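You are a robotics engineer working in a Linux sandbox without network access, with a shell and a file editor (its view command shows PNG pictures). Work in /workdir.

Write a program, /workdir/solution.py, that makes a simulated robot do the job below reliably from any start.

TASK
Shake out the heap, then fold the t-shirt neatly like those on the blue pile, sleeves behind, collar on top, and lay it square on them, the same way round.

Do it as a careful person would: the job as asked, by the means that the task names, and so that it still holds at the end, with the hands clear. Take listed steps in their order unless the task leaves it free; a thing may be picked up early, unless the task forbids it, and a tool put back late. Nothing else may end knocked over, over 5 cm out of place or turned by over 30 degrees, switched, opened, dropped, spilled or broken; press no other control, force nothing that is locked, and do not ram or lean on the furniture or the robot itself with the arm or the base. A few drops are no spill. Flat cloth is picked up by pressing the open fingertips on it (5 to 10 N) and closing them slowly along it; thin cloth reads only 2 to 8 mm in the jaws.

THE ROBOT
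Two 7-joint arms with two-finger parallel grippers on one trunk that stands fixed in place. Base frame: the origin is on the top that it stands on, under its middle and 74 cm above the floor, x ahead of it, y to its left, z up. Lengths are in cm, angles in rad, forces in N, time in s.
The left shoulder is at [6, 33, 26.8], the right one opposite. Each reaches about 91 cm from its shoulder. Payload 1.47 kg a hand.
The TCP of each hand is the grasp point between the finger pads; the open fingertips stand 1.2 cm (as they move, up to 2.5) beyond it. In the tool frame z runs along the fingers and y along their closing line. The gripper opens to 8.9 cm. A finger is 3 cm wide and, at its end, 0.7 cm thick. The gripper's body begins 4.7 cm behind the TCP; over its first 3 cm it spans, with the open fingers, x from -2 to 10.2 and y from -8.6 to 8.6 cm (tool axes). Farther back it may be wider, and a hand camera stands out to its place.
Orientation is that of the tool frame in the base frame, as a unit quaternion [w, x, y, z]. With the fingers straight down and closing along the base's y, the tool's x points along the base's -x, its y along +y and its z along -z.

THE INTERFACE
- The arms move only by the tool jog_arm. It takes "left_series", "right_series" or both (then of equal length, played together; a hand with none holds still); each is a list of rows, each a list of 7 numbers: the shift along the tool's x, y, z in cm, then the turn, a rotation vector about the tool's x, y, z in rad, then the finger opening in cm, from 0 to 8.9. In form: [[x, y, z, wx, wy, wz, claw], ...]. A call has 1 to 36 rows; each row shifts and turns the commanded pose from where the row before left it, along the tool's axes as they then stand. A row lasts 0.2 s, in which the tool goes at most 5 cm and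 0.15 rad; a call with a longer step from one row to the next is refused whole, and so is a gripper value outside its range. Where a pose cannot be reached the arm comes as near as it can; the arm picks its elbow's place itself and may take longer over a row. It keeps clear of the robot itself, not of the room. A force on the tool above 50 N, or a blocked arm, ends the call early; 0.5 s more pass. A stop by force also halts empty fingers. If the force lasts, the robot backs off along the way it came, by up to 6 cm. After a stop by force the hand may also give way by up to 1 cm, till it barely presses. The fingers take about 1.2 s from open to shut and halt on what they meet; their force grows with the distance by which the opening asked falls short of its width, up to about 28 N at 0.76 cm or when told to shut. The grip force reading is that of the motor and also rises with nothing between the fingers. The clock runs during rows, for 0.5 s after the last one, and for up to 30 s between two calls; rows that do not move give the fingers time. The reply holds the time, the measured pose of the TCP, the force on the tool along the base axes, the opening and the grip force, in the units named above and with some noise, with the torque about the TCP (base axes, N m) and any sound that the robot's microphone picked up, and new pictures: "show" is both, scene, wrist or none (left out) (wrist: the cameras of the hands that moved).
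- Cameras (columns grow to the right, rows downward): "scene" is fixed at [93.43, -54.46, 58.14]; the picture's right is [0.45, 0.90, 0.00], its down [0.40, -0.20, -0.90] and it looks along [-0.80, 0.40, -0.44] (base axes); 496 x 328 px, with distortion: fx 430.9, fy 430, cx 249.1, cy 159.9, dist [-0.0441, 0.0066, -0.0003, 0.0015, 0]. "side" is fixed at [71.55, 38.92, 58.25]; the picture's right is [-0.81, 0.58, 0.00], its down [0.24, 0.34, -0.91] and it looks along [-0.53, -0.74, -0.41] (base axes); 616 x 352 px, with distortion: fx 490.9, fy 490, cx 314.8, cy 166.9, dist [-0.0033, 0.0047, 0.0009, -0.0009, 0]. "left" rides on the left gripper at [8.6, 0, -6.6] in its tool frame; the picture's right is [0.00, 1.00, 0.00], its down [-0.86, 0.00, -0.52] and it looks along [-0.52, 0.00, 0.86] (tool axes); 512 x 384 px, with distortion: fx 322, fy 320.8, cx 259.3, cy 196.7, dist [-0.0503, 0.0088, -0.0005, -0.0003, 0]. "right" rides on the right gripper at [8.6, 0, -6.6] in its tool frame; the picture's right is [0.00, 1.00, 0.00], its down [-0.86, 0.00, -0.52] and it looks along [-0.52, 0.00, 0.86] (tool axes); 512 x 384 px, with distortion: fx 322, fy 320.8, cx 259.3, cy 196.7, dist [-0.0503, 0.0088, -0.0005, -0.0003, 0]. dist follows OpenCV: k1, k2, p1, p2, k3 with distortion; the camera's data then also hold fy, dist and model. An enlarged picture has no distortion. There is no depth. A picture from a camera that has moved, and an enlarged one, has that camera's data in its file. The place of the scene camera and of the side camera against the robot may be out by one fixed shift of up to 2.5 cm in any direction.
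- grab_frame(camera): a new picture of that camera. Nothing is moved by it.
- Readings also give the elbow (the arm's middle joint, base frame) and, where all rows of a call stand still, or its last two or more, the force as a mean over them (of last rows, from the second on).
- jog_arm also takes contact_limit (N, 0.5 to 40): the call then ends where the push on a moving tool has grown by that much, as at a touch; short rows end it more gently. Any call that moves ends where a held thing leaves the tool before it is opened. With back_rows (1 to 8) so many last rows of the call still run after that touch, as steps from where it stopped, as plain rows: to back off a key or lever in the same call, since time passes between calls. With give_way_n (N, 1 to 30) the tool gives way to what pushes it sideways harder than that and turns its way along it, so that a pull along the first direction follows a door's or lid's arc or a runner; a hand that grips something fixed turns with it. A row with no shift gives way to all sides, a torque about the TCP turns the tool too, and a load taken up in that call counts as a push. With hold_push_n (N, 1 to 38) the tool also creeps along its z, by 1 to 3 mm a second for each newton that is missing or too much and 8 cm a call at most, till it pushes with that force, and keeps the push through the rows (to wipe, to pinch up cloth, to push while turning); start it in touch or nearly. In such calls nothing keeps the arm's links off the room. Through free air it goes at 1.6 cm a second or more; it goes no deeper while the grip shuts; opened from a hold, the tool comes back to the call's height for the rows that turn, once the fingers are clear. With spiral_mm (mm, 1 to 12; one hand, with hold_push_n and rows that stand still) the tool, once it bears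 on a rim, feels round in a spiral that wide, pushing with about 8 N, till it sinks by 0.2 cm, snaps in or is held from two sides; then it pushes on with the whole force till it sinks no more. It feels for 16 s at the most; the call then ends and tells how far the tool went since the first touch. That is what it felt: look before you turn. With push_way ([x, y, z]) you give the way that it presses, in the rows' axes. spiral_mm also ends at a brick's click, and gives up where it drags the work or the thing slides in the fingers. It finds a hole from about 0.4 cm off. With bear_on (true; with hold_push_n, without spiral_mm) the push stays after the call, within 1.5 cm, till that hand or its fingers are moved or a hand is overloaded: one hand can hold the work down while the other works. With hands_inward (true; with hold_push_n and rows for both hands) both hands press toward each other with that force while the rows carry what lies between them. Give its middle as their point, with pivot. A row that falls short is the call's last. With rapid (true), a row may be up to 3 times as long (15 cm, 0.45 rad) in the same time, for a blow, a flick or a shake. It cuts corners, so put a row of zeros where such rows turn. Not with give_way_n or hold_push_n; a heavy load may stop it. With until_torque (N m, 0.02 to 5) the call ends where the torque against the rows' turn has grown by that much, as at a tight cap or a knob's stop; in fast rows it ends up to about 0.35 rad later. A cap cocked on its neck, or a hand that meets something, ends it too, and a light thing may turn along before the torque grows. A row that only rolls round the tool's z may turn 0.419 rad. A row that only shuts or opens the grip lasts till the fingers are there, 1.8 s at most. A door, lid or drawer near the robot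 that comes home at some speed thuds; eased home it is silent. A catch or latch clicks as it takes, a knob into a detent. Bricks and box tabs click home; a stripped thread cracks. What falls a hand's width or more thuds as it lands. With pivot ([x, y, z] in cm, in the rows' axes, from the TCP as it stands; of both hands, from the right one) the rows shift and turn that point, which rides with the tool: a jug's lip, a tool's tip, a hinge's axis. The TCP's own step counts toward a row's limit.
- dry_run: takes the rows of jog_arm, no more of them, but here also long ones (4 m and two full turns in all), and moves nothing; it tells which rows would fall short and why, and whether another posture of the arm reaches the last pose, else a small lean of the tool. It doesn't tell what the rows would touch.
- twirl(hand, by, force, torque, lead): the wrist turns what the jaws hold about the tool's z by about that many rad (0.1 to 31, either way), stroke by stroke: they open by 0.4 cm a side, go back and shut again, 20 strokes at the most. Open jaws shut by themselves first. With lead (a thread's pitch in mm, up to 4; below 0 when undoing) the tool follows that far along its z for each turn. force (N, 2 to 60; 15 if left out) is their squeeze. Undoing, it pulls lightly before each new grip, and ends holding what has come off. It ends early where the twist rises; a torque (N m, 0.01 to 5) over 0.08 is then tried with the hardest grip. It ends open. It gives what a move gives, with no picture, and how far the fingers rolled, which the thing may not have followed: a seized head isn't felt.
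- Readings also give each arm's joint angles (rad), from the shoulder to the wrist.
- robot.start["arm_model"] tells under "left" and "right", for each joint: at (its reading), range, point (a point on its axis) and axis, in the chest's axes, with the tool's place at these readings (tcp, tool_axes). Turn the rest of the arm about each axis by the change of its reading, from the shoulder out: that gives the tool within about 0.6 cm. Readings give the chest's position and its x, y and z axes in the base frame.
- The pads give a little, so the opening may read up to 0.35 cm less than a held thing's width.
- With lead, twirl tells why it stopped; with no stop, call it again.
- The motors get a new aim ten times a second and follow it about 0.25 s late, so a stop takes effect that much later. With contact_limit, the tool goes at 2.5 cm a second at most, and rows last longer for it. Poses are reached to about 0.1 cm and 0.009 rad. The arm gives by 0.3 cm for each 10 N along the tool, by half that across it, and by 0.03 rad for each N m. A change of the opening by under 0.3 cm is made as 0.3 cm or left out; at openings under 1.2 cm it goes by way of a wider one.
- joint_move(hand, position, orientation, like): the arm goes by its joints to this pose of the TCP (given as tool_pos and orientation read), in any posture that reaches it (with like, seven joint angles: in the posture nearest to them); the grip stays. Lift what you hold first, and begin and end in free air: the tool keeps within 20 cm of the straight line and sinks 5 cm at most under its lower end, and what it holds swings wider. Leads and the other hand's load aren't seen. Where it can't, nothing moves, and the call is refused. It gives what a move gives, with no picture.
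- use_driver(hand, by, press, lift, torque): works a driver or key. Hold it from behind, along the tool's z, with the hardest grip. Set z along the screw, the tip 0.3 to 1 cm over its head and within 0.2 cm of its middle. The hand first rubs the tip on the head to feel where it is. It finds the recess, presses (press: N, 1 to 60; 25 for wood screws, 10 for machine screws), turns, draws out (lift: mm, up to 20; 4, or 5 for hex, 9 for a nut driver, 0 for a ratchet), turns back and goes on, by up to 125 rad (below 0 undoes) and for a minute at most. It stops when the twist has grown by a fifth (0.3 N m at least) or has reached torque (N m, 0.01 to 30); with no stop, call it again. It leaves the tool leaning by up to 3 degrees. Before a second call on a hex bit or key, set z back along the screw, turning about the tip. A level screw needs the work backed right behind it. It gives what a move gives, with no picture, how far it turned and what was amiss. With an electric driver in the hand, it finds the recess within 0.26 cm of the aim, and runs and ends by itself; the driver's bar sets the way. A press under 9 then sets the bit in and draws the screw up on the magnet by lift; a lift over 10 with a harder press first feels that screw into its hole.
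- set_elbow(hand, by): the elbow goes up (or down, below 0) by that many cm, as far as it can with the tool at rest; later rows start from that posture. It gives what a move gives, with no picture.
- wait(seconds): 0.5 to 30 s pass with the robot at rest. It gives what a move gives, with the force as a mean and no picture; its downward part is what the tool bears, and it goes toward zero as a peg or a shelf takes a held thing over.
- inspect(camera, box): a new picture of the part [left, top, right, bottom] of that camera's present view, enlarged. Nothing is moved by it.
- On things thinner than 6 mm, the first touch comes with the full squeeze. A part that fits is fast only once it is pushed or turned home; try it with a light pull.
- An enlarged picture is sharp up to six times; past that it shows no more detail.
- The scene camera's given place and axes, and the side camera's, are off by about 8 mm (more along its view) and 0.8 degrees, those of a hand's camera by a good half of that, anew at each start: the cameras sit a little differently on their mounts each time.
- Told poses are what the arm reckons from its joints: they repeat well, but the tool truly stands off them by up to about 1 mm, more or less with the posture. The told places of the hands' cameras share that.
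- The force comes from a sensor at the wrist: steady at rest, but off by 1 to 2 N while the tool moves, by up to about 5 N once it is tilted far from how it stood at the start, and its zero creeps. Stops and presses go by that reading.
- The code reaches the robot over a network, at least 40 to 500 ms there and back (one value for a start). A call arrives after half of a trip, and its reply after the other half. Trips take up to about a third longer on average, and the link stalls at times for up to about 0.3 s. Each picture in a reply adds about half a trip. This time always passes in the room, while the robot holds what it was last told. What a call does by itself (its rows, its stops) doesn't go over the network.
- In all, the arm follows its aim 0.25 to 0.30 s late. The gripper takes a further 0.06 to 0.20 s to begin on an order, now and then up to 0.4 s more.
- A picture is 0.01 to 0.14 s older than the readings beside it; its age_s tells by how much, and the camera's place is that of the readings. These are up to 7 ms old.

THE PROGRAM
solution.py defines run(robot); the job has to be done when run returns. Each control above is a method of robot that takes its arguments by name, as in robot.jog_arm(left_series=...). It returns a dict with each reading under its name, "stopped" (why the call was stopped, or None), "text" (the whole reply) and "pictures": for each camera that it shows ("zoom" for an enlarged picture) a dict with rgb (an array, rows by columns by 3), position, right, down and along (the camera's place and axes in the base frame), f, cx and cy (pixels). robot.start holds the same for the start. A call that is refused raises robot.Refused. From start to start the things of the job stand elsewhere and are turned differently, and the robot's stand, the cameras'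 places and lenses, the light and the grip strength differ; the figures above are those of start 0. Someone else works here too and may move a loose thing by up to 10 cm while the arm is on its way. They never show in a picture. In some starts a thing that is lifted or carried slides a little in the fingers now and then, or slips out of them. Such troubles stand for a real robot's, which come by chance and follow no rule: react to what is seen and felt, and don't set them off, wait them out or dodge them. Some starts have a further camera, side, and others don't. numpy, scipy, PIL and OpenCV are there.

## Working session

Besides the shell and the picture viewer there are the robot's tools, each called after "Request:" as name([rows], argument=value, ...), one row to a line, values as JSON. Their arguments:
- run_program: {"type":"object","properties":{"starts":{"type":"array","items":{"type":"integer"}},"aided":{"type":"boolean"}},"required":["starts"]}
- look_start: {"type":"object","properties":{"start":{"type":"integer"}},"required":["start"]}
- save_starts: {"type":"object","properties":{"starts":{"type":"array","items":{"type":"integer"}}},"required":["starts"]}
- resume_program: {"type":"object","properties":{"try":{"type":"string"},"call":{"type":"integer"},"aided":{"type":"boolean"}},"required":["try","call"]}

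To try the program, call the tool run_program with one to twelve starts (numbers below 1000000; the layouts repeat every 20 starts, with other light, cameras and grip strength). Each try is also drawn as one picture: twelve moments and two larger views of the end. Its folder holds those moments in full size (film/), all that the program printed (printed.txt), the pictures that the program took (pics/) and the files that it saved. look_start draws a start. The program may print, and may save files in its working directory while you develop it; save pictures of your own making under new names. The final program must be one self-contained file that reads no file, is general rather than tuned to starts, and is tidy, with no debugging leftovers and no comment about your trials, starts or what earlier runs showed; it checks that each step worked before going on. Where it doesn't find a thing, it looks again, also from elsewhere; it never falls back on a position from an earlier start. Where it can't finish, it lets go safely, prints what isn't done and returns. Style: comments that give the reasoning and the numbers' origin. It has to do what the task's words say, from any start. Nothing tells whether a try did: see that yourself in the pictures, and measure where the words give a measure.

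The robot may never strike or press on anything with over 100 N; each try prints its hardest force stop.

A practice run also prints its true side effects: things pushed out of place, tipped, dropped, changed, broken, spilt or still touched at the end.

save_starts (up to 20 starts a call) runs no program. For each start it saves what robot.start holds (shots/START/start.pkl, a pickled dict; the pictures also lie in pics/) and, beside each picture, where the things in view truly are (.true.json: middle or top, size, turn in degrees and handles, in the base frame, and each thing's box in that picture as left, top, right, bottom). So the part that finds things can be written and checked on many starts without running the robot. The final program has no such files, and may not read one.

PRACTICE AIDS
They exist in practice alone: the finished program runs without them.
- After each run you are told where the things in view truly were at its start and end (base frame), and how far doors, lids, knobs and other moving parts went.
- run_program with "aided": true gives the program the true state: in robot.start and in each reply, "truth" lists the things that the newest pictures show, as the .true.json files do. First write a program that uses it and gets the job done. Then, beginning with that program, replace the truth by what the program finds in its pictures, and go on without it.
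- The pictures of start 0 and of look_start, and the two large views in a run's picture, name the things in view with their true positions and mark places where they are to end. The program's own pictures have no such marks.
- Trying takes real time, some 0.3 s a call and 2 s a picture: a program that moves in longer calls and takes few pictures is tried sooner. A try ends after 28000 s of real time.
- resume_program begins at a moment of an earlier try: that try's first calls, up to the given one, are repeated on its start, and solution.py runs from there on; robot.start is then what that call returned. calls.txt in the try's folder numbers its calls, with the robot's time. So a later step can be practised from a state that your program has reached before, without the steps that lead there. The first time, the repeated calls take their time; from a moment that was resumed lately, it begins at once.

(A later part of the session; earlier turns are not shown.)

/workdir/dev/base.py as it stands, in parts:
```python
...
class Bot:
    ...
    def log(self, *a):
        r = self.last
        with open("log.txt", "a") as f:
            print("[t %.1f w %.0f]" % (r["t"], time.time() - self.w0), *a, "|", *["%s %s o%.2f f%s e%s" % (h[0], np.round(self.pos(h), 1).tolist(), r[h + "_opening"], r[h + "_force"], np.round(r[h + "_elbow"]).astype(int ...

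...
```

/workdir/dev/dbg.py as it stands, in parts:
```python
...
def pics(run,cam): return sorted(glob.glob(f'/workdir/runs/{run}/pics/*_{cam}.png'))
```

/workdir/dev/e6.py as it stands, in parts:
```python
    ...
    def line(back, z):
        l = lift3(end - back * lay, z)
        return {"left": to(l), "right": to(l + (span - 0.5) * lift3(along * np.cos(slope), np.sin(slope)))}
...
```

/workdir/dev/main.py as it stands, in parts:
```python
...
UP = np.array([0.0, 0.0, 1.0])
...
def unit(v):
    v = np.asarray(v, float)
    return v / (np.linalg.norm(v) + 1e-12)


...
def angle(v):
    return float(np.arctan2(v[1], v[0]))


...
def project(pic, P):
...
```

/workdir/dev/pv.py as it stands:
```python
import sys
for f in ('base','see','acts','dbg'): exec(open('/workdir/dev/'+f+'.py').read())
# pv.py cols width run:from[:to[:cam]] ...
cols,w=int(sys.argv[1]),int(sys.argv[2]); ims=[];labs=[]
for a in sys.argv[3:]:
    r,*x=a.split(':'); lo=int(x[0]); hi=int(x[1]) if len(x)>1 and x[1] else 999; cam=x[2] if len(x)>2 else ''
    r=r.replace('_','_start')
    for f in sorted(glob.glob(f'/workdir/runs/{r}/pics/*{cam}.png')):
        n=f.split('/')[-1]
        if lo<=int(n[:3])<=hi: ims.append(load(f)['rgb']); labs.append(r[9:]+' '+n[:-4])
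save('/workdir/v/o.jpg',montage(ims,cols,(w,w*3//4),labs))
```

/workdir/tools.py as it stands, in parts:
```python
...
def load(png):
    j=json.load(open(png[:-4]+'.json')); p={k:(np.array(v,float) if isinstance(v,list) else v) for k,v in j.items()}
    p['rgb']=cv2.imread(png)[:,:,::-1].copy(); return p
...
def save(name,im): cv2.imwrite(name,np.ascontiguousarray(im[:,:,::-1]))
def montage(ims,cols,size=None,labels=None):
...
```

```bash
cd /workdir; cat > lg <<'E'
#!/bin/bash
# lg RUN STARTS... : compact log (T=1 keeps truth lines)
r=$1; shift
for s in "$@"; do echo == $s; sed -E 's/^\[t ([0-9]+)\.[0-9] w [0-9]+\] /\1 /; s/, /,/g; s/\[ +/[/g; s/ +/ /g' /workdir/runs/${r}_start$s/log.txt | ( [ -n "$T" ] && cat || grep -v '^[0-9]* T ' ) | ( [ -n "$P" ] && cat || sed -E '/Starting|CRASH/!s/ \|.*//' ) | cut -c1-${W:-200} | ( [ -n "$T$P" ] && cat || ( tr '\n' ';' ; echo ) ); done
E
./lg 014 0 9 14 17 1 2 5 8 12 15 19 6
```

```text
== 0
12 pile [56.3 3.3] 45.7 1.95 [0.34 0.46 0.72 0.72 1.03 1.03 0.97 1.07];19 heap tip left [47.5 -20. ] [45.5 -20.5];28 - pinch True;38 - hang;50 corner right [32.1 -16. ] [28.5 -10.8] [28.2 -8.5];60 - pinch True;68 span 65.5;68 - hold_out;78 - hang;85 corner left [33. -16.] [38.8 -15.2] [38.5 -17.5];101 - pinch True;111 span 71.0;111 - hold_out;120 - hang;131 corner right [32.1 -16. ] [29. -19.] [28.8 -16.8];140 - pinch True;151 span 73.6;151 - hold_out;166 Starting again: the other sleeve did not come to lie apart | l [65,8,16] o0.53 r [35,-19,46] o8.88;177 - hang;188 corner right [32.1 -16. ] [37.2 -22.5] [37. -20.2];201 - pinch True;213 span 78.4;213 - hold_out;227 corner right [37. -18.] [33.2 -17.8] [35.5 -17.2];235 - pinch True;235 - take_other_sleeve;245 span 64.0;245 - hold_out;258 corner right [24.5 -42.9] [38. -43.] [37.5 -38.2];276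 - pinch True;285 Starting again: the hem does not lie flat | l [20,-3,46] o8.88 r [38,-38,3] o0.40;
== 9
11 pile [55.1 -2.7] 47.5 3.9 [0.62 0.64 0.37 0.48 0.76 0.76 1.03 1. ];18 heap tip left [47.5 -23.8] [45.8 -24.8];28 - pinch True;38 - hang;49 corner right [31.2 -19. ] [27.2 -13.8] [26.5 -11.8];59 - pinch True;68 span 64.8;68 - hold_out;78 - hang;85 corner left [30.9 -19. ] [41.8 -21.5] [41.8 -23.8];96 - pinch True;105 span 68.5;105 - hold_out;114 - hang;125 corner right [31.2 -19. ] [34.2 -16. ] [34. -13.8];135 - pinch True;144 span 65.5;144 - hold_out;146 Starting again: no two opposite corners were caught | l [51,16,60] o3.96 r [33,-47,56] o0.48;155 - hang;163 corner left [30.9 -19. ] [29.8 -22.8] [30.2 -25. ];174 - pinch True;183 span 66.3;183 - hold_out;191 - hang;201 corner right [31.2 -19. ] [32. -23.2] [32.2 -21. ];212 - pinch True;222 span 77.9;222 - hold_out;236 corner right [33. -25.] [34. -17.8] [36. -18.5];245 - pinch True;245 - take_other_sleeve;252 span 55.6;252 - hold_out;252 Starting again: the hands do not hold the two sleeves | l [27,6,64] o0.45 r [31,-49,64] o0.39;
== 14
13 pile [58.7 1.3] 50.0 1.95 [0.45 0.52 0.48 0.55 0.92 0.89 1.02 1. ];20 heap tip right [53.2 -24.5] [51.5 -25.5];29 - pinch True;39 - hang;54 corner left [33. -18.] [25.5 -11.5] [26.5 -13.5];65 - pinch True;74 - hang;85 corner right [32. -16.] [32. -14.] [32.5 -11.8];95 - pinch True;105 span 69.1;105 - hold_out;117 - hang;126 corner left [33. -17.] [38.8 -15.2] [38.8 -17.5];138 - pinch True;148 span 73.1;148 - hold_out;163 corner right [34. -31.] [31.2 -39.5] [33.2 -38.8];178 - pinch True;178 - take_other_sleeve;189 span 65.9;189 - hold_out;204 corner right [24. -45.] [25. -46.2] [27. -44.2];214 - pinch True;223 corner left [24. -1.] [21.2 -1.8] [23.2 -3.8];237 - pinch True;237 -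 take_hem;245 span 44.2;245 - hold_out;258 - spread;265 spread left [23.7 -17.2] 187.0 0.87;282 - pinch True;289 spread right [27.2 -28.8] 189.1 0.77;289 Starting again: no level place to pinch the middle | l [54,7,7] o0.32 r [35,-16,44] o8.84;301 - hang;312 corner right [32. -16.] [31.5 -8.2] [32.2 -6.2];321 - pinch True;329 span 57.3;329 - hold_out;341 - hang;349 corner left [33. -17.] [30.5 -26.5] [31. -28.8];361 - pinch True;368 span 56.8;368 - hold_out;378 - hang;388 corner right [32. -16.] [32.8 -6.2] [32.2 -4. ];398 - pinch True;407 span 60.7;407 - hold_out;410 Starting again: no two opposite corners were caught | l [49,11,60] o4.00 r [36,-49,56] o0.49;
== 17
11 pile [52.8 1. ] 48.5 1.95 [0.39 0.52 0.48 0.58 0.92 0.93 1. 1.06];18 heap tip left [38. -18.5] [36.2 -19.5];27 - pinch True;37 - hang;48 corner right [31.3 -19. ] [33.5 -15. ] [32.8 -13. ];59 - pinch True;69 span 74.0;69 - hold_out;83 corner right [34. -21.] [26.2 -21.5] [28.5 -21.2];95 - pinch True;95 - take_other_sleeve;104 span 61.2;104 - hold_out;118 corner right [24.5 -42.9] [23.8 -45. ] [25.8 -42.8];127 - pinch True;135 corner left [21.5 0.9] [19.5 2. ] [21.8 0. ];151 - pinch True;151 - take_hem;160 span 47.0;160 - hold_out;174 - spread;182 spread left [14.2 -6. ] 133.2 0.78;206 - pinch False;212 spread left [2.7 5.5] 147.9 0.69;223 - pinch True;229 spread right [-8.8 16.8] 167.6 0.88;240 - pinch True;252 Starting again: stopped in row 31 (left hand): the force on the tool passed its limit at 51 N (the readings are from after the stop) (hand on the other arm); the commanded pose is now the measured;255 CRASH self.release(free); ~~~~~~~~~~~~^^^^^^; File "solution.py",line 218,in release; self.go({h: to(claw=4.0) for h in hands},; ~~~~~~~^^^^^^^^^^^^^^^^^^^^^^^^^^^^^^^^^^; {**{h: to(self.pos(h) + max(4.0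,min(12.0,60 - self.pos(h)[2])) * UP) for h in hands},"v": 3.5}); ^^^^^^^^^^^^^^^^^^^^^^^^^^^^^^^^^^^^^^^^^^^^^^^^^^^^^^^^^^^^^^^^^^^^^^^^^^^^^^^^^^^^^^^^^^^^^^^^^^; File "solution.py",line 190,in go; raise Trouble(why);<run_path>.Trouble: stopped in row 5 (left hand): the arm was blocked (hand on the other arm); the commanded pose is now the measured one;;
== 1
14 pile [42.5 28.2] 87.7 1.95 [0.43 0.55 0.47 0.58 0.92 0.98 1.03 1.02];22 heap tip left [54.2 4.8] [53.2 3. ];32 - pinch True;44 - hang;53 corner right [40. -9.] [35.5 -7.5] [35. -5.2];72 - pinch True;83 span 69.7;83 - hold_out;94 - hang;103 corner left [36. -8.] [36.5 -5.2] [37. -7.5];116 - pinch True;126 span 72.6;126 - hold_out;136 - hang;145 corner right [40. -9.] [33.5 -9.5] [34.5 -7.5];155 - pinch True;166 span 73.1;166 - hold_out;180 corner right [38. -31.] [45.5 -24. ] [47.5 -23. ];190 - pinch True;190 - take_other_sleeve;198 span 50.6;198 - hold_out;198 Starting again: the hands do not hold the two sleeves | l [44,10,64] o0.39 r [34,-40,64] o0.39;211 - hang;219 corner left [36. -8.] [42.8 -6.2] [42.5 -8.5];234 - pinch True;244 span 70.7;244 - hold_out;256 - hang;265 corner right [40. -9.] [38. -12.2] [38.8 -10.2];275 - pinch True;285 span 71.4;285 - hold_out;298 - hang;306 corner left [36. -8.] [46. -5.] [46.2 -7.2];320 - pinch True;329 span 70.2;329 - hold_out;332 Starting again: no two opposite corners were caught | l [29,6,56] o0.44 r [29,-64,60] o4.00;
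== 2
12 pile [34.4 27.2] 88.1 3.9 [0.47 0.58 0.42 0.53 0.9 0.94 1.05 1.07];18 heap tip left [53.8 5.2] [53. 3.5];27 - pinch True;37 - hang;47 corner right [34.9 -12. ] [33. -8.8] [32.5 -6.8];61 - pinch True;71 span 74.9;71 - hold_out;85 corner right [40. -31.] [36. -32.2] [37.8 -31. ];93 - pinch True;93 - take_other_sleeve;102 span 63.8;102 - hold_out;114 corner right [28.4 -35.5] [28.5 -34.8] [31. -33.2];129 - pinch True;137 corner left [37.6 7.5] [40.8 10. ] [42.2 7.5];149 - pinch True;149 - take_hem;157 span 45.8;157 - hold_out;168 - spread;175 spread left [26.2 -23.5] 190.7 0.68;186 - pinch True;191 spread right [29. -25.8] 196.0 0.59;191 Starting again: no level place to pinch the middle | l [56,3,3] o0.35 r [37,-21,44] o8.84;202 - hang;212 corner right [34.9 -12. ] [41.5 3.5] [42. 6.];221 - pinch True;229 span 56.8;229 - hold_out;239 - hang;246 corner left [36. -8.] [36.5 -5. ] [37.2 -7. ];257 - pinch True;266 span 72.6;266 - hold_out;276 - hang;285 corner right [34.9 -12. ] [38.2 -20.8] [38.2 -18.5];300 - pinch True;311 span 76.2;311 - hold_out;328 Starting again: the other sleeve did not come to lie apart | l [20,-21,46] o8.87 r [43,-52,16] o0.35;
== 5
12 pile [36. 27.7] 93.5 3.9 [0.56 0.66 0.35 0.49 0.79 0.84 1.03 1.09];20 heap tip left [57.8 3.5] [56.8 1.8];29 - pinch True;40 - hang;48 corner right [40. -9.] [38.8 -3.2] [39. -1.];58 - pinch True;66 span 61.3;66 - hold_out;76 - hang;84 corner left [36. -9.] [32.2 -12.2] [32.8 -14.5];96 - pinch True;105 span 69.0;105 - hold_out;114 - hang;124 corner right [40. -9.] [42.8 -13.8] [42.2 -11.8];136 - pinch True;146 span 72.9;146 - hold_out;148 Starting again: no two opposite corners were caught | l [29,8,60] o4.02 r [29,-65,56] o0.43;159 - hang;167 corner left [36. -9.] [26.5 -11.5] [27.8 -13.2];183 - pinch True;193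 span 72.3;193 - hold_out;203 - hang;213 corner right [40. -9.] [37.8 -14.2] [38.2 -12. ];226 - pinch True;236 span 71.0;236 - hold_out;248 - hang;256 corner left [36. -9.] [27.5 -15.2] [29. -17.];267 - pinch True;276 span 70.1;276 - hold_out;278 Starting again: no two opposite corners were caught | l [29,6,55] o0.43 r [29,-64,60] o3.98;
== 8
12 pile [34.5 28. ] 89.8 3.9 [0.62 0.71 0.34 0.48 0.74 0.79 1.02 1.08];19 heap tip left [45.5 1. ] [44.5 -0.8];28 - pinch True;39 - hang;49 corner right [40. -9.] [36. -9.2] [35.5 -7. ];60 - pinch True;70 span 71.3;70 - hold_out;80 - hang;87 corner left [36. -8.] [40.5 -5.5] [40.8 -7.8];99 - pinch True;109 span 74.5;109 - hold_out;125 Starting again: the other sleeve did not come to lie apart | l [60,3,16] o0.38 r [37,-29,46] o8.89;135 - hang;144 corner right [40. -9.] [39.5 -14. ] [40.2 -12. ];155 - pinch True;165 span 75.0;165 - hold_out;181 Starting again: the other sleeve did not come to lie apart | l [60,3,16] o0.38 r [37,-29,46] o8.86;
== 12
12 pile [44.5 27. ] 86.5 3.9 [0.45 0.57 0.43 0.55 0.89 0.94 1.04 1.06];19 heap tip left [54.5 1.2] [53.5 -0.5];32 - pinch True;43 - hang;51 corner right [34.9 -12. ] [32.5 -5.8] [32.8 -3.5];60 - pinch True;70 span 69.1;70 - hold_out;80 - hang;87 corner left [36. -8.] [37. -7.2] [36.8 -9.5];100 - pinch True;110 span 74.6;110 - hold_out;123 corner right [39. -31.] [34.2 -33.2] [36. -32.];136 - pinch True;136 - take_other_sleeve;145 span 65.2;145 - hold_out;158 corner right [31.4 -34.5] [33.2 -35.2] [35.8 -33.8];168 - pinch True;176 corner left [40.6 8.5] [40.8 10.2] [42.2 7.8];189 - pinch True;189 - take_hem;196 span 46.2;196 - hold_out;209 - spread;215 spread left [28.7 -16.5] 181.1 0.85;236 - pinch True;241 spread right [35. -28.] 183.6 0.85;241 Starting again: no level place to pinch the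 middle | l [62,5,3] o0.12 r [40,-16,44] o8.88;246 Starting again: the cloth slipped out of the fingers | l [58,3,16] o0.00 r [39,-26,52] o8.88;
== 15
12 pile [39.8 27.3] 85.2 3.9 [0.5 0.6 0.39 0.53 0.83 0.9 1.03 1.04];18 heap tip left [41.5 6.2] [41.2 4.2];28 - pinch True;39 - hang;47 corner right [34.9 -12. ] [32.5 -9.2] [32.2 -7. ];57 - pinch True;66 span 65.9;66 - hold_out;76 - hang;83 corner left [36. -9.] [38.8 -6.8] [38.8 -9. ];96 - pinch True;105 span 73.4;105 - hold_out;119 corner right [38. -31.] [44.8 -33.8] [47. -33.2];132 - pinch True;132 - take_other_sleeve;140 span 58.3;140 - hold_out;153 corner right [28.4 -35.5] [29. -40.2] [31.5 -37. ];168 - pinch True;175 corner left [37.6 7.5] [36.5 9.2] [38. 6.8];188 - pinch True;188 - take_hem;197 span 49.5;197 - hold_out;209 - spread;216 spread left [10.5 -2.5] 191.7 1.05;216 Starting again: the t-shirt does not lie spread out | l [33,-16,44] o8.87 r [81,-38,11] o0.44;227 - hang;235 corner left [36. -9.] [43.8 -14. ] [43.2 -16.2];247 - pinch True;256 span 67.6;256 - hold_out;265 - hang;274 corner right [34.9 -12. ] [40. -15.2] [40.8 -13.2];288 - pinch True;298 span 73.1;298 - hold_out;311 corner right [38. -31.] [45. -25.] [47. -24.2];325 - pinch True;325 - take_other_sleeve;332 span 51.5;332 - hold_out;332 Starting again: the hands do not hold the two sleeves | l [44,10,64] o0.48 r [34,-40,64] o0.37;
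== 19
12 pile [41.1 29.1] 91.0 1.95 [0.43 0.54 0.46 0.57 0.91 0.97 1.03 1.08];18 heap tip left [40.8 6. ] [40. 4.];26 - pinch True;37 - hang;45 corner right [41. -8.] [41.8 -2. ] [41.8 0.2];55 - pinch True;62 span 60.7;62 - hold_out;73 - hang;81 corner left [36. -9.] [31.8 -6.5] [31.2 -8.8];96 - pinch True;107 span 79.5;107 - hold_out;122 Starting again: the left arm fell short of its aim | l [23,-19,33] o8.88 r [43,-55,16] o0.31;133 - hang;140 corner left [36. -9.] [34.5 -2. ] [34.2 -4.2];152 - pinch True;161 span 74.6;161 - hold_out;177 corner left [23. -18.] [18.2 -14.5] [20.5 -14.8];185 - pinch True;185 - take_other_sleeve;194 span 64.5;194 - hold_out;208 corner right [27.4 -36.5] [28.2 -34.5] [30.8 -33. ];218 - pinch True;222 corner left [36.6 6.5] [40.5 9.8] [42. 7.2];235 - pinch True;235 - take_hem;242 span 45.3;242 - hold_out;254 - spread;261 spread left [26.2 -9.6] 171.4 0.71;261 Starting again: no level place to pinch the middle | l [33,-15,44] o8.88 r [80,-35,11] o0.48;
== 6
14 pile [42. 28.2] 89.1 3.9 [0.52 0.62 0.39 0.53 0.85 0.91 1.03 1.1 ];22 heap tip left [44.5 4. ] [43.8 2.2];32 - pinch True;44 - hang;55 corner right [40. -9.] [35.5 -4. ] [35. -1.8];72 - pinch True;82 span 71.6;82 - hold_out;94 - hang;102 corner left [36. -8.] [36.8 -2.2] [37.8 -4.2];115 - pinch True;126 span 77.7;126 - hold_out;143 Starting again: the other sleeve did not come to lie apart | l [62,4,16] o0.40 r [38,-30,46] o8.88;155 - hang;165 corner right [40. -9.] [43.2 -9. ] [43.2 -6.8];180 - pinch True;189 span 65.5;189 - hold_out;200 - hang;208 corner left [36. -8.] [33.8 -15.2] [34.8 -17.2];221 - pinch True;229 span 63.9;229 - hold_out;239 - hang;249 corner right [40. -9.] [40. -11.] [40.2 -8.8];260 - pinch True;272 span 75.6;272 - hold_out;288 corner right [40. -31.] [36.8 -25.8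] [39. -25.8];298 - pinch True;298 - take_other_sleeve;306 span 57.2;306 - hold_out;306 Starting again: the hands do not hold the two sleeves | l [45,13,64] o0.36 r [33,-43,64] o0.44;
```

```bash
cd /workdir; cat > tl.py <<'E'
import sys,re,ast,numpy as np
# which corner is nearest to each hand at each snap
for s in sys.argv[2:]:
    print('==',s); out=[]
    for l in open(f'runs/{sys.argv[1]}_start{s}/log.txt'):
        m=re.match(r'\[t ([\d.]+) w \d+\] (.*) \| l (\[.*?\]) o(\S+) r (\[.*?\]) o(\S+)',l)
        if not m: continue
        t=float(m[1]); b=m[2]; H={'l':(np.array(ast.literal_eval(m[3])),float(m[4])),'r':(np.array(ast.literal_eval(m[5])),float(m[6]))}
        if b.startswith('T '):
            mm=re.match(r'T (\w) (\[\[.*?\]\]) (\[.*?\]) (\S+) (\S+)',b); C=np.array(ast.literal_eval(mm[2])+[ast.literal_eval(mm[3])]); N=['H0','H1','S0','S1','N']; lastC=C
            held=[f"{h}={N[np.argmin(np.linalg.norm(C-p,axis=1))]}/{np.linalg.norm(C-p,axis=1).min():.0f}" for h,(p,o) in H.items() if o<1.5]
            if held: out.append(f"{t:.0f}[{' '.join(held)}]")
        elif b.startswith('corner'):
            v=[float(x) for x in re.findall(r'-?\d+\.?\d*',b)]; d=np.linalg.norm(lastC[:,:2]-v[2:4],axis=1)+0.5*np.abs(lastC[:,2]-1); i=np.argmin(d)
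            out.append(f"{b[7]}->{N[i]}/{d[i]:.0f}")
        elif b.startswith('span'): out.append(b[5:]+';')
        elif b.startswith('Start'): out.append('FAIL('+b[16:40]+')\n')
        elif b.startswith('- take') or b.startswith('- spread'): out.append(b[2:].strip().upper())
    print(' '.join(out))
E
python3 tl.py 014 0 9 14 17 1 2 5 8 12 15 19 6
```

```text
== 0
51[l=S0/3] r->S1/3 65.5; 86[r=S1/3] l->S0/2 71.0; 132[l=S0/2] r->H0/2 73.6; 165[l=S0/2] 167[l=S0/2] FAIL(the other sleeve did not)
 188[l=S0/2] r->H0/1 78.4; 227[l=S0/2] r->S1/7 TAKE_OTHER_SLEEVE 64.0; 258[l=S0/2] r->H0/13 284[r=H0/22] 285[r=H0/22] FAIL(the hem does not lie fla)

== 9
49[l=S0/3] r->S1/3 64.8; 86[r=S1/2] l->S0/1 68.5; 125[l=S0/3] r->H0/4 65.5; FAIL(no two opposite corners )
 163[r=H0/6] l->S0/1 66.3; 202[l=S0/3] r->H0/1 77.9; 236[l=S0/3] r->S1/13 TAKE_OTHER_SLEEVE 55.6; FAIL(the hands do not hold th)

== 14
l->S0/8 86[l=S0/4] r->H0/4 69.1; 127[r=H0/5] l->S0/2 73.1; 164[l=S0/4] r->S1/1 TAKE_OTHER_SLEEVE 65.9; 205[l=S0/4] r->H0/2 223[r=H0/4] l->H1/1 TAKE_HEM 44.2; SPREAD 266[r=H0/4] 289[l=S0/22] FAIL(no level place to pinch )
 312[l=S0/25] r->S1/7 57.3; 350[r=S1/6] l->H1/1 56.8; 389[l=S0/8] r->S1/1 60.7; FAIL(no two opposite corners )

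== 17
49[l=S0/3] r->H0/1 74.0; 83[l=S0/4] r->S1/1 TAKE_OTHER_SLEEVE 61.2; 119[l=S0/3] r->H0/1 135[r=H0/3] l->H1/1 TAKE_HEM 47.0; SPREAD 183[r=H0/5] 213[r=H0/5] 230[l=S0/14] FAIL(stopped in row 31 (left )

== 1
53[l=S0/3] r->H0/1 69.7; 103[r=H0/3] l->N/11 72.6; 146[l=N/14] r->H0/1 73.1; 181[l=N/13] r->S1/2 TAKE_OTHER_SLEEVE 50.6; FAIL(the hands do not hold th)
 219[r=S1/3] l->S0/3 70.7; 266[l=S0/3] r->S1/2 71.4; 306[r=S1/3] l->H1/6 70.2; FAIL(no two opposite corners )

== 2
47[l=S0/3] r->H0/1 74.9; 86[l=S0/3] r->S1/4 TAKE_OTHER_SLEEVE 63.8; 115[l=S0/3] r->H0/1 137[r=H0/4] l->H1/0 TAKE_HEM 45.8; SPREAD 175[r=H0/4] 191[l=S0/14] FAIL(no level place to pinch )
 210[l=S0/22] 213[l=S0/22] r->H0/1 56.8; 246[r=H0/3] l->S0/4 72.6; 286[l=S0/4] r->H0/1 76.2; 327[r=H0/4] 328[r=H0/4] FAIL(the other sleeve did not)

== 5
49[l=S0/4] r->H0/1 61.3; 84[r=S1/2] l->S0/2 69.0; 125[l=S0/3] r->H0/2 72.9; FAIL(no two opposite corners )
 168[r=H0/2] l->S0/3 72.3; 213[l=S0/2] r->H0/1 71.0; 256[r=S1/3] l->S0/2 70.1; FAIL(no two opposite corners )

== 8
49[l=S0/3] r->H0/1 71.3; 88[r=H0/4] l->S0/7 74.5; 124[l=S0/16] 125[l=S0/16] FAIL(the other sleeve did not)
 145[l=S0/16] r->H0/2 75.0; 179[l=S0/17] 181[l=S0/17] FAIL(the other sleeve did not)

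== 12
51[l=S0/3] r->H0/1 69.1; 88[r=H0/3] l->S0/5 74.6; 123[l=S0/6] r->S1/3 TAKE_OTHER_SLEEVE 65.2; 158[l=S0/6] r->H0/1 176[r=H0/3] l->H1/1 TAKE_HEM 46.2; SPREAD 216[r=H0/6] 242[l=S0/19] FAIL(no level place to pinch )
 FAIL(the cloth slipped out of)

== 15
48[l=S0/3] r->H0/2 65.9; 84[r=S1/3] l->S0/3 73.4; 119[l=S0/3] r->H1/1 TAKE_OTHER_SLEEVE 58.3; 154[l=S0/3] r->H0/5 176[r=H0/11] l->S1/12 TAKE_HEM 49.5; SPREAD 216[r=H0/11] FAIL(the t-shirt does not lie)
 236[r=H0/11] l->S0/3 67.6; 274[l=S0/3] r->H0/3 73.1; 312[l=S0/3] r->S1/3 TAKE_OTHER_SLEEVE 51.5; FAIL(the hands do not hold th)

== 19
46[l=S0/4] r->S1/2 60.7; 81[r=S1/3] l->H1/1 79.5; FAIL(the left arm fell short )
 141[r=S1/3] l->H1/4 74.6; 178[r=S1/3] l->S0/2 TAKE_OTHER_SLEEVE 64.5; 209[l=S0/3] r->H0/2 223[r=H0/3] l->H1/1 TAKE_HEM 45.3; SPREAD 261[r=H0/3] FAIL(no level place to pinch )

== 6
56[l=S0/3] r->H0/1 71.6; 102[r=H0/3] l->S0/1 77.7; 142[l=S0/3] 144[l=S0/3] FAIL(the other sleeve did not)
 166[l=S0/3] r->H0/8 65.5; 209[r=H0/19] l->S0/2 63.9; 249[l=S0/4] r->H0/1 75.6; 288[l=S0/4] r->S1/13 TAKE_OTHER_SLEEVE 57.2; FAIL(the hands do not hold th)
```

```bash
cd /workdir; ls runs/014_start12/pics | grep png | tr '\n' ' '; echo; head -30 runs/014_start12/calls.txt | cut -c1-200; cd dev; python3 pv.py 6 330 014_12:0::scene 014_5:0::scene 014_1:0::scene
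```

```text
000_left.png 000_right.png 000_scene.png 000_side.png 004_left.png 005_right.png 007_left.png 011_left.png 025_right.png 034_scene.png 043_left.png 052_scene.png 058_right.png 067_scene.png 073_right.png 081_left.png 089_scene.png 096_left.png 104_right.png 
1 3.7 s joint_move
2 9.3 s joint_move
3 9.4 s grab_frame
4 9.7 s grab_frame
5 12.3 s jog_arm
6 12.4 s grab_frame
7 16.8 s jog_arm
8 19.1 s jog_arm
9 19.2 s grab_frame
10 22.1 s jog_arm
11 24.8 s jog_arm
12 32.7 s jog_arm
13 34.6 s jog_arm
14 40.4 s jog_arm
15 43.3 s jog_arm
16 44.6 s jog_arm
17 48.7 s jog_arm
18 51.4 s jog_arm
19 51.5 s grab_frame
20 54.5 s jog_arm
21 57.2 s jog_arm
22 60.7 s jog_arm
23 65.3 s jog_arm
24 70.2 s jog_arm
25 70.5 s grab_frame
26 72.4 s jog_arm
27 77.4 s jog_arm
28 80.5 s jog_arm
29 81.8 s jog_arm
30 85.0 s jog_arm
```

View /workdir/v/o.jpg

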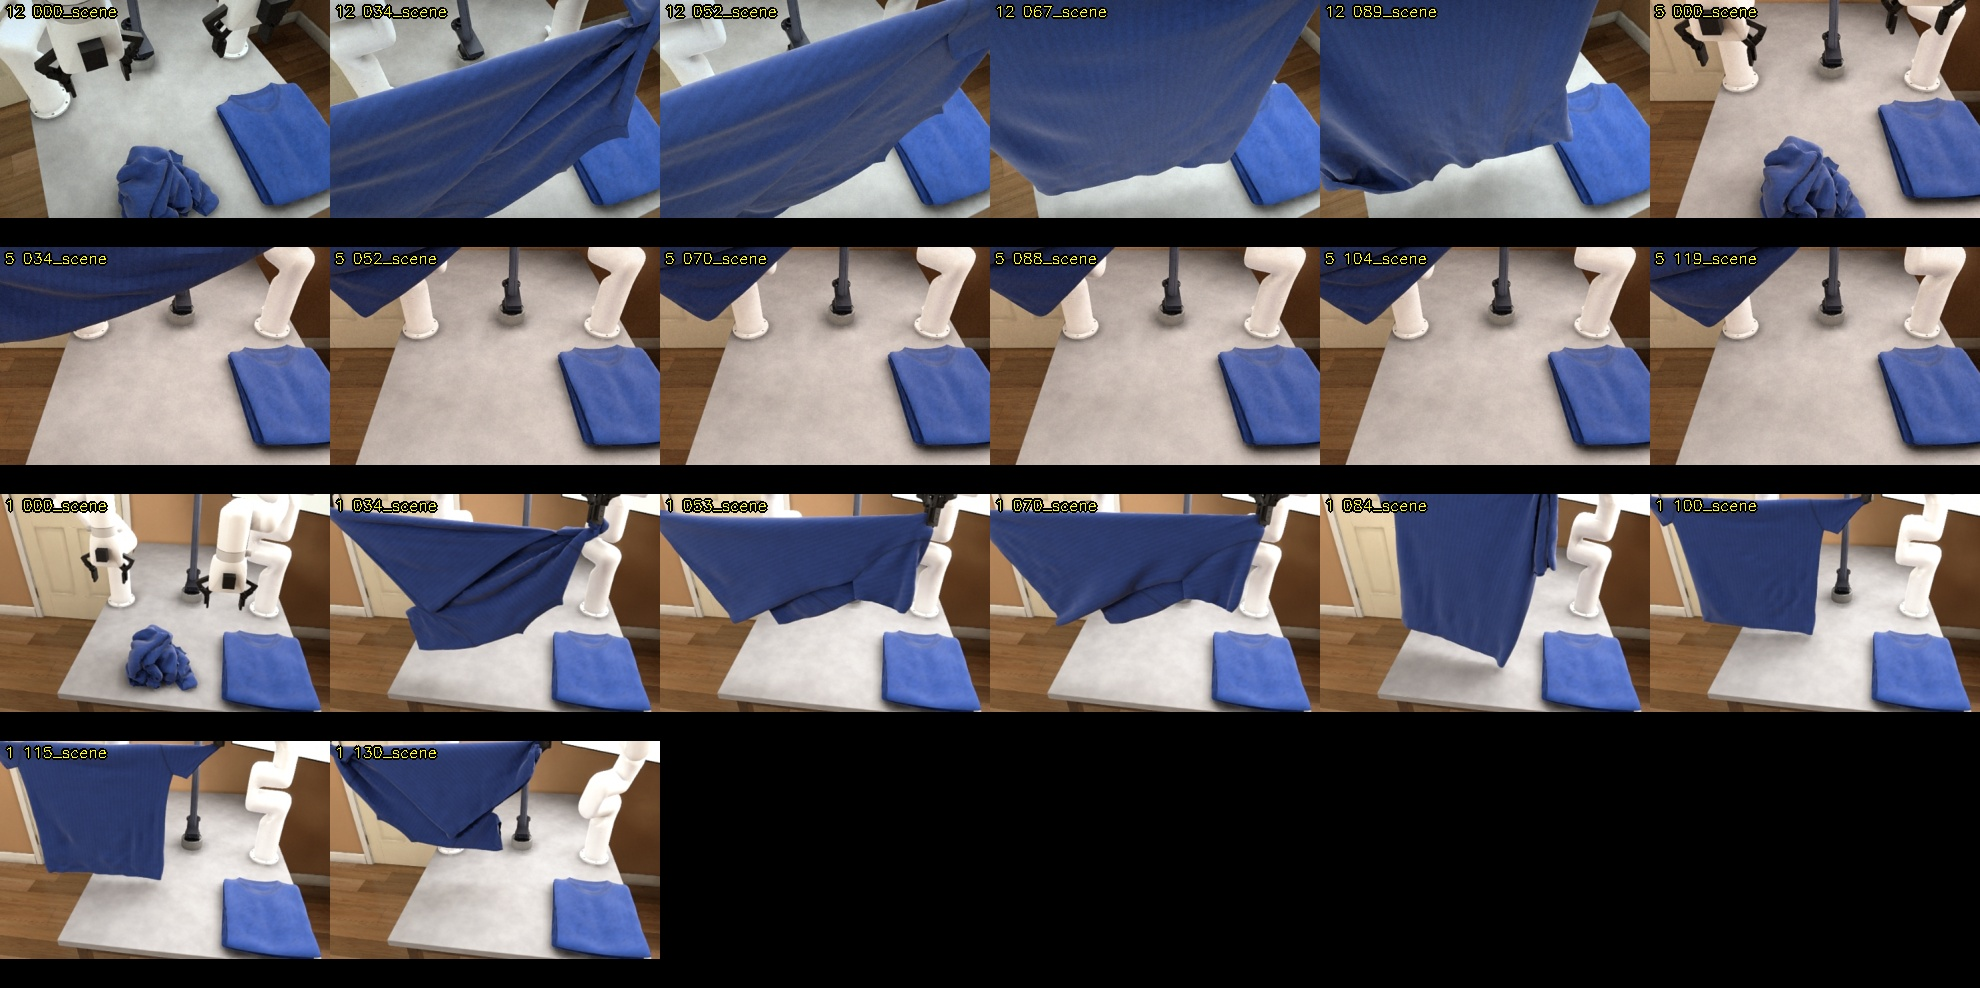

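```bash
cd /workdir; T=1 W=230 ./lg 014 2 12 14 17 19 | grep -A5 -E '^[0-9]+ - spread' | grep -E ' T |spread [lr]'; for s in 2 12 14 17 19; do ls runs/014_start$s/pics | grep png | tr '\n' ' ' | cut -c60-; echo; done
```

```text
175 T l [[81.4,-36.9,8.4],[74.2,-11.0,-26.3],[40.5,7.3,0.7],[32.6,-35.2,2.2]] [26.5,-9.1,0.9] 0.65 10.8
175 spread left [26.2 -23.5] 190.7 0.68
191 T r [[64.5,-38.0,-30.3],[63.8,4.9,-30.0],[42.3,7.0,0.6],[36.3,-36.1,2.0]] [27.8,-10.3,0.2] 0.48 3.8
191 spread right [29. -25.8] 196.0 0.59
215 T l [[78.6,-40.4,5.4],[75.1,-12.6,-25.6],[42.8,12.2,4.3],[39.5,-40.0,-4.6]] [31.8,-12.7,0.2] 0.63 10.3
215 spread left [28.7 -16.5] 181.1 0.85
241 T r [[69.8,-40.7,-31.3],[70.0,4.8,-30.4],[44.7,11.6,4.0],[44.0,-39.3,-9.9]] [35.8,-16.2,0.2] 0.49 4.7
241 spread right [35. -28.] 183.6 0.85
265 T l [[79.3,-36.6,8.3],[77.9,7.7,-0.8],[33.6,16.7,0.3],[38.3,-40.7,0.1]] [26.8,-16.9,0.2] 0.79 11.2
265 spread left [23.7 -17.2] 187.0 0.87
289 T r [[78.8,-22.1,-21.3],[77.2,8.4,1.1],[36.1,17.9,0.4],[38.3,-40.7,0.1]] [26.6,-16.2,0.5] 0.72 5.6
289 spread right [27.2 -28.8] 189.1 0.77
182 T l [[48.3,-49.8,6.7],[70.4,-14.8,-12.7],[39.5,18.8,2.7],[12.2,-26.2,1.9]] [21.9,0.7,0.3] 0.7 9.9
182 spread left [14.2 -6. ] 133.2 0.78
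212 T l [[48.3,-49.8,6.7],[69.5,-15.1,-13.0],[39.8,18.8,3.1],[12.2,-26.1,1.9]] [21.9,0.7,0.2] 0.69 9.9
212 spread left [2.7 5.5] 147.9 0.69
261 T l [[80.6,-35.9,8.4],[73.0,-13.1,-26.6],[40.2,14.1,2.2],[31.1,-35.4,1.8]] [27.4,-13.1,0.3] 0.65 10.4
261 spread left [26.2 -9.6] 171.4 0.71
eft.png 005_right.png 007_left.png 011_left.png 025_right.png 034_scene.png 040_right.png 049_scene.png 055_right.png 064_left.png 072_scene.png 079_left.png 087_right.png 095_right.png 097_right.png 105_scene.png 113_left.png 120_scene.png 128_right.png 135_scene.png 140_left.png 143_left.png 

eft.png 005_right.png 007_left.png 011_left.png 025_right.png 034_scene.png 043_left.png 052_scene.png 058_right.png 067_scene.png 073_right.png 081_left.png 089_scene.png 096_left.png 104_right.png 

eft.png 005_right.png 007_left.png 011_right.png 027_left.png 041_right.png 050_scene.png 059_left.png 067_scene.png 073_right.png 082_scene.png 088_right.png 095_left.png 103_scene.png 110_left.png 118_right.png 126_right.png 133_scene.png 141_left.png 148_scene.png 156_right.png 162_scene.png 

eft.png 005_right.png 007_left.png 011_left.png 025_right.png 034_scene.png 041_right.png 049_scene.png 055_right.png 063_left.png 072_scene.png 080_left.png 087_left.png 094_right.png 

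eft.png 005_right.png 007_left.png 011_left.png 025_right.png 034_scene.png 044_left.png 053_scene.png 068_left.png 076_scene.png 082_left.png 090_scene.png 096_right.png 103_left.png 110_scene.png 117_left.png 
```

```bash
cd /workdir/dev; python3 pv.py 4 480 014_2:72:87 014_12:89:104 014_14:103:118 014_17:72:94 014_19:110:117
```

```text
(no output)
```

View /workdir/v/o.jpg

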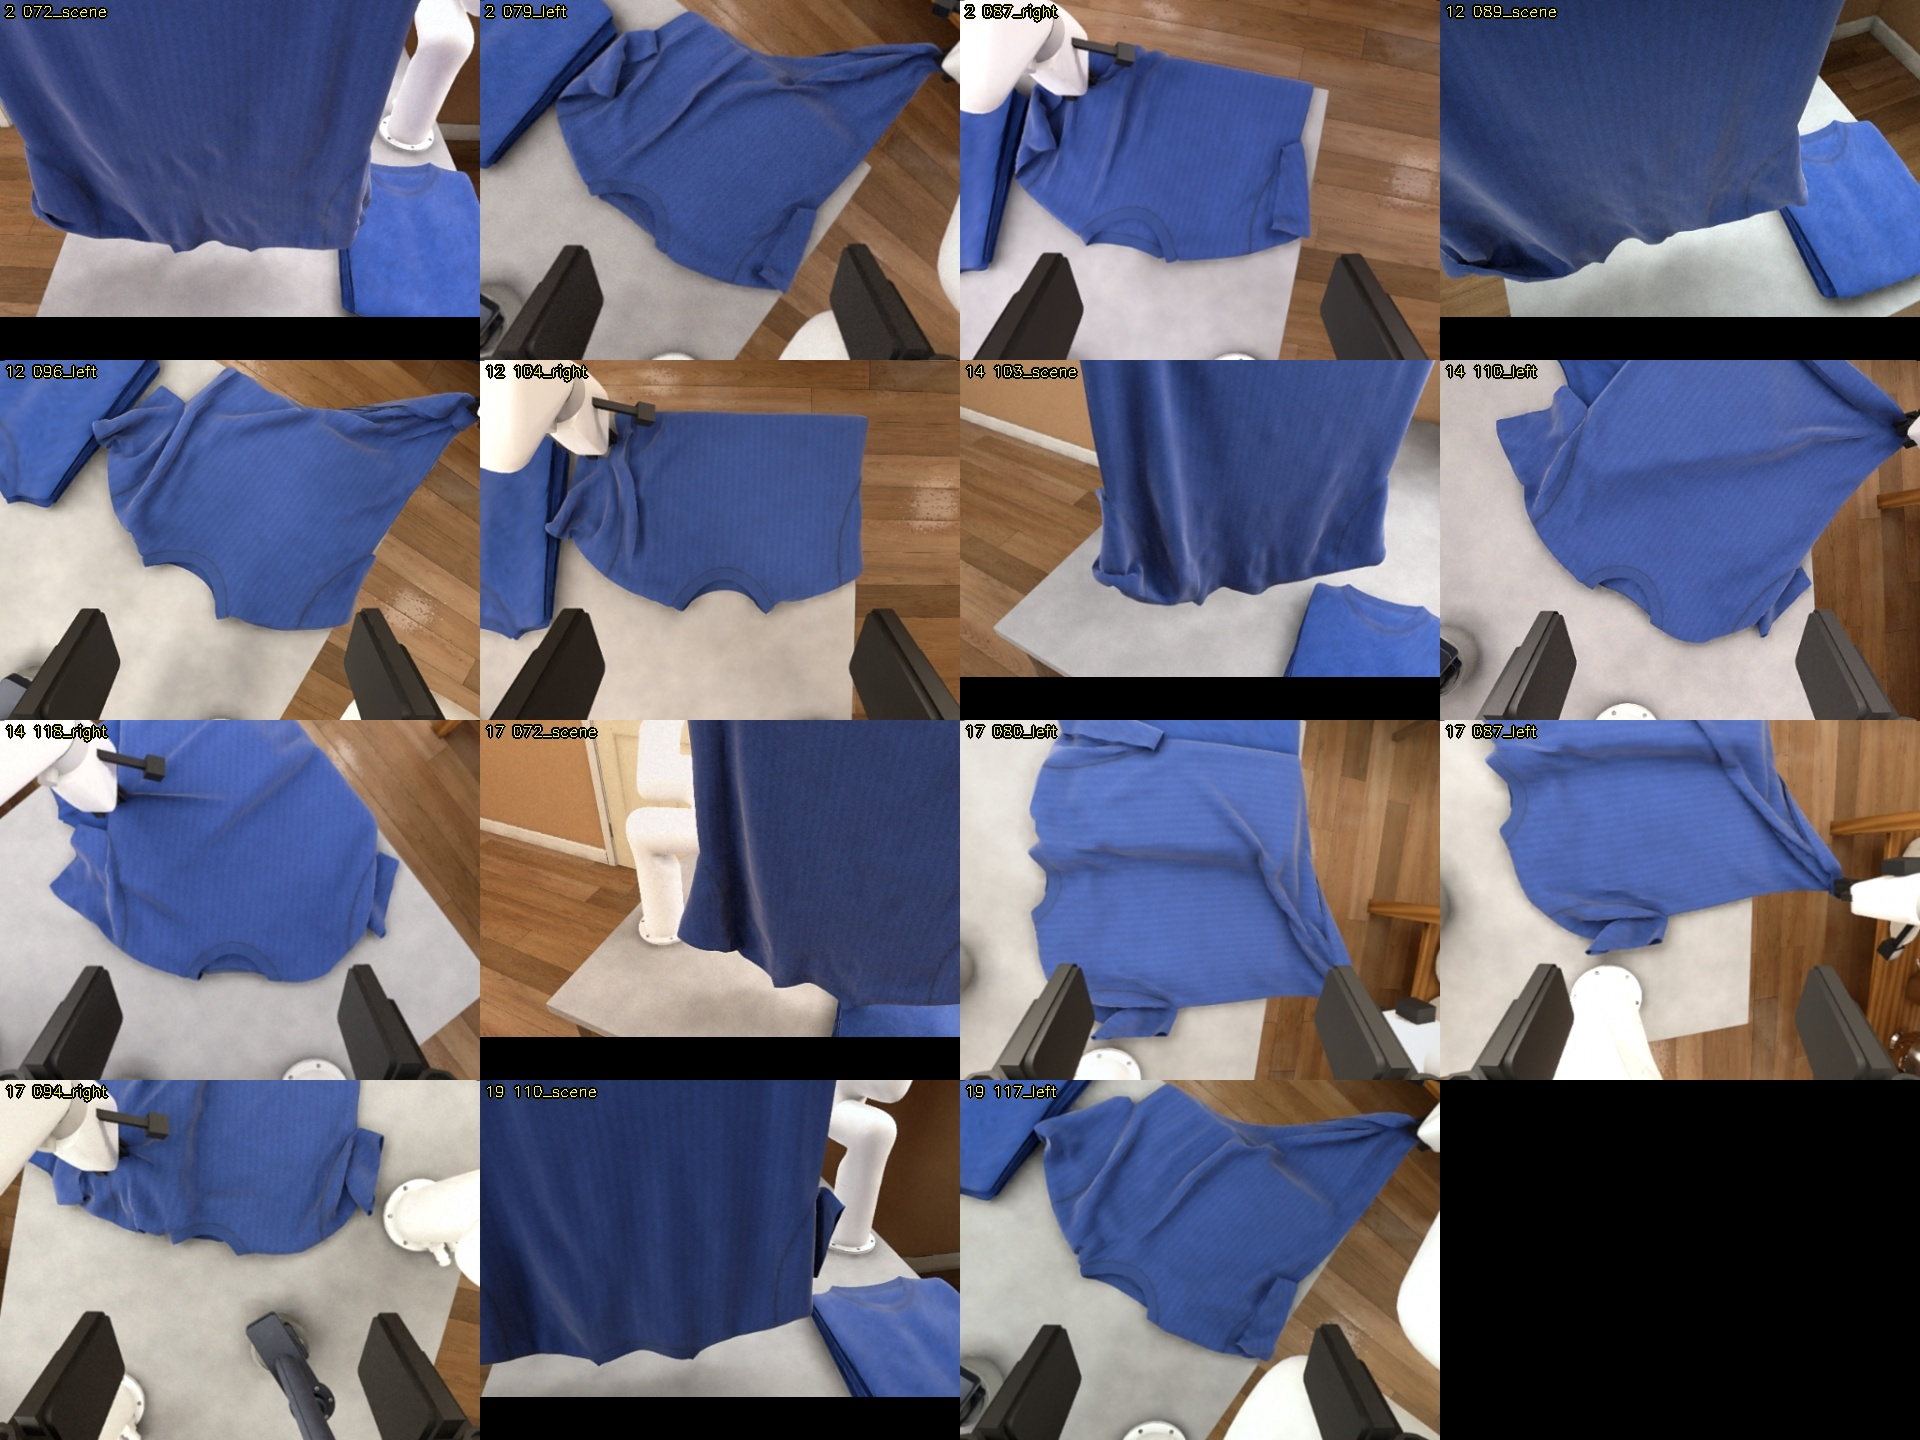

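```bash
cd /workdir/dev; cat dbg.py | head -40; python3 - <<'E'
exec(open('main.py').read()); import pickle
for s in range(20):
    d=pickle.load(open(f'/workdir/shots/{s}/start.pkl','rb')); out=[]
    for c in ('scene','side'):
        if c not in d['pictures']: continue
        p=d['pictures'][c]; H,W=p['rgb'].shape[:2]
        def vis(P): uv=project(p,P); return (uv[...,0]>0)&(uv[...,0]<W)&(uv[...,1]>0)&(uv[...,1]<H)
        z=np.arange(0,80.); y=np.arange(-70,50.)
        top=[int(z[vis(np.c_[0*z+32,0*z+yy,z])].max(initial=-1)) for yy in (-35,-12,10)]
        yy=y[vis(np.c_[0*y+32,y,0*y+10])]
        out.append(f"{c} {np.round(p['position']).astype(int)} az {np.degrees(angle(p['along'])):.0f} el {np.degrees(np.arcsin(p['along'][2])):.0f} {W}x{H} f{p['f']:.0f} top {top} y {yy.min():.0f}..{yy.max():.0f}")
    print(s,' | '.join(out))
E
```

```text
import sys; sys.path.insert(0,'/workdir'); sys.path.insert(0,'/workdir/dev')
import tools, glob, pickle, json
from tools import load, save, montage
def disp(im):
    "map image -> display (x up, y left)"
    return np.ascontiguousarray(im.transpose(1,0,*range(2,im.ndim))[::-1,::-1])
def px(xy): return tuple(int(round(v)) for v in (np.asarray(xy)[:2]-ORIGIN)*PX)
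def cont(im,mask,col):
    cv2.drawContours(im,cv2.findContours(mask.astype(np.uint8),cv2.RETR_LIST,cv2.CHAIN_APPROX_NONE)[0],-1,col,1)
def show(im): return tools.grid(disp(im),-20,95,-70,70)
def pics(run,cam): return sorted(glob.glob(f'/workdir/runs/{run}/pics/*_{cam}.png'))
0 scene [ 93 -54  58] az 154 el -26 496x328 f431 top [51, 50, 49] y -67..48 | side [72 39 58] az -125 el -24 616x352 f491 top [50, 52, 53] y -70..7
1 scene [116   2  75] az -173 el -34 496x328 f431 top [54, 54, 55] y -70..49 | side [ 75 -41  56] az 138 el -34 616x352 f491 top [42, 42, 38] y -40..49
2 scene [77 -3 69] az -178 el -48 496x328 f422 top [43, 46, 46] y -49..38 | side [129  -1 124] az -178 el -47 616x352 f491 top [70, 71, 71] y -70..49
3 scene [ 64 -20  72] az 150 el -53 496x328 f431 top [26, 51, 44] y -42..49 | side [  1 -27  72] az 35 el -47 616x352 f491 top [37, 53, 46] y -27..49
4 scene [ 76 -46  74] az 153 el -43 496x328 f431 top [55, 51, 47] y -65..43 | side [87 16 57] az -145 el -27 616x352 f491 top [46, 48, 50] y -70..19
5 scene [88 -8 65] az 178 el -42 496x328 f430 top [43, 42, 42] y -51..40 | side [101  54  73] az -137 el -31 616x352 f491 top [48, 51, 55] y -70..49
6 scene [64 38 56] az -125 el -32 496x328 f431 top [41, 44, 48] y -70..17 | side [100 -57  75] az 141 el -32 616x352 f491 top [58, 55, 52] y -63..49
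7 scene [98 -8 93] az 176 el -46 496x328 f431 top [62, 61, 60] y -63..49 | side [ -2 -32  68] az 35 el -41 616x352 f491 top [42, 51, 46] y -27..49
8 scene [-11 -40  60] az 40 el -32 496x328 f431 top [42, 49, 46] y -35..49 | side [65 25 59] az -136 el -38 616x352 f491 top [37, 42, 47] y -70..16
9 scene [ 82 -43  68] az 164 el -38 496x328 f431 top [52, 50, 45] y -69..25 | side [68 14 68] az -134 el -38 616x352 f491 top [46, 52, 43] y -70..0
10 scene [ 71 -24  71] az 154 el -48 496x328 f431 top [36, 50, 45] y -46..49 | side [ 13 -47  72] az 68 el -44 616x352 f491 top [58, 53, 43] y -23..49
11 scene [68  6 71] az -163 el -52 496x328 f431 top [43, 47, 51] y -55..33 | side [ -3 -30  69] az 33 el -42 616x352 f491 top [43, 52, 47] y -27..49
12 scene [ 69 -19  74] az 157 el -55 496x328 f431 top [32, 48, 42] y -45..49 | side [ 92 -61 135] az 134 el -56 616x352 f491 top [79, 78, 66] y -70..49
13 scene [ 83 -10  62] az 173 el -40 496x328 f414 top [41, 44, 43] y -47..42 | side [  0 -31  71] az 35 el -43 616x352 f491 top [44, 54, 48] y -24..49
14 scene [ 86 -39  71] az 164 el -41 496x328 f431 top [50, 48, 46] y -68..33 | side [  0 -60  71] az 46 el -42 616x352 f491 top [54, 47, 40] y -46..49
15 scene [ 83 -25  54] az 163 el -31 496x328 f431 top [45, 44, 43] y -45..40 | side [84 58 72] az -129 el -31 616x352 f491 top [49, 53, 56] y -70..36
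16 scene [ 81 -17  60] az 167 el -39 496x328 f426 top [38, 44, 42] y -44..41 | side [74 55 86] az -126 el -39 616x352 f491 top [49, 56, 63] y -70..31
17 scene [ 79 -46  70] az 159 el -37 496x328 f431 top [56, 53, 51] y -67..29 | side [ -9 -54  76] az 28 el -48 616x352 f491 top [51, 45, 40] y -70..42
18 scene [ 72 -19  70] az 159 el -49 496x328 f428 top [33, 48, 44] y -44..49 | side [  4 -35  73] az 44 el -46 616x352 f491 top [49, 54, 46] y -24..49
19 scene [ 84 -12  53] az 170 el -31 496x328 f431 top [27, 43, 42] y -39..41 | side [56 38 61] az -120 el -38 616x352 f491 top [35, 42, 48] y -70..15
```

```bash
cd /workdir/dev; cat > h1.py <<'E'
exec(open('/workdir/dev/main.py').read()); exec(open('/workdir/dev/dbg.py').read())
import re,ast
def holds(run,s):
    out=[]; L=open(f'/workdir/runs/{run}_start{s}/log.txt').read().split('\n'); F=pics(f'{run}_start{s}','scene')[1:]
    k=0
    for i,l in enumerate(L):
        m=re.match(r'\[t ([\d.]+) w \d+\] (.*) \| l (\[.*?\]) o(\S+) r (\[.*?\]) o(\S+)',l)
        if m and m[2].startswith('span'):
            out.append((float(m[1]),float(m[2][5:]),np.array(ast.literal_eval(m[3]),float),np.array(ast.literal_eval(m[5]),float),F[k])); k+=1
    return out
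def curtain(pic,l,r):
    a=unit(l-r); u,d=np.meshgrid(np.arange(-50,50,.5),np.arange(-3,72,.5))
    P=(l+r)/2+u[...,None]*a-d[...,None]*UP
    uv=project(pic,P).astype(np.float32); return cv2.remap(pic['rgb'],uv[...,0],uv[...,1],cv2.INTER_LINEAR)
if __name__=='__main__':
    ims=[];labs=[]
    for s in sys.argv[2:]:
        for t,span,l,r,f in holds(sys.argv[1],s):
            im=curtain(load(f),l,r)
            for d in (20,40,50,60): cv2.line(im,(0,2*(d+3)),(10,2*(d+3)),(255,255,0),1); cv2.line(im,(190,2*(d+3)),(200,2*(d+3)),(255,255,0),1)
            for sg in (1,-1): cv2.circle(im,(int(100+sg*span),6),3,(255,0,0),-1)
            ims.append(im); labs.append(f'{s} t{t:.0f} {span:.0f}')
    save('/workdir/v/o.jpg',montage(ims,10,(200,150),labs))
E
python3 h1.py 014 0 9 14 17 1 2 5 8 12 15 19 6
```

```text
(no output)
```

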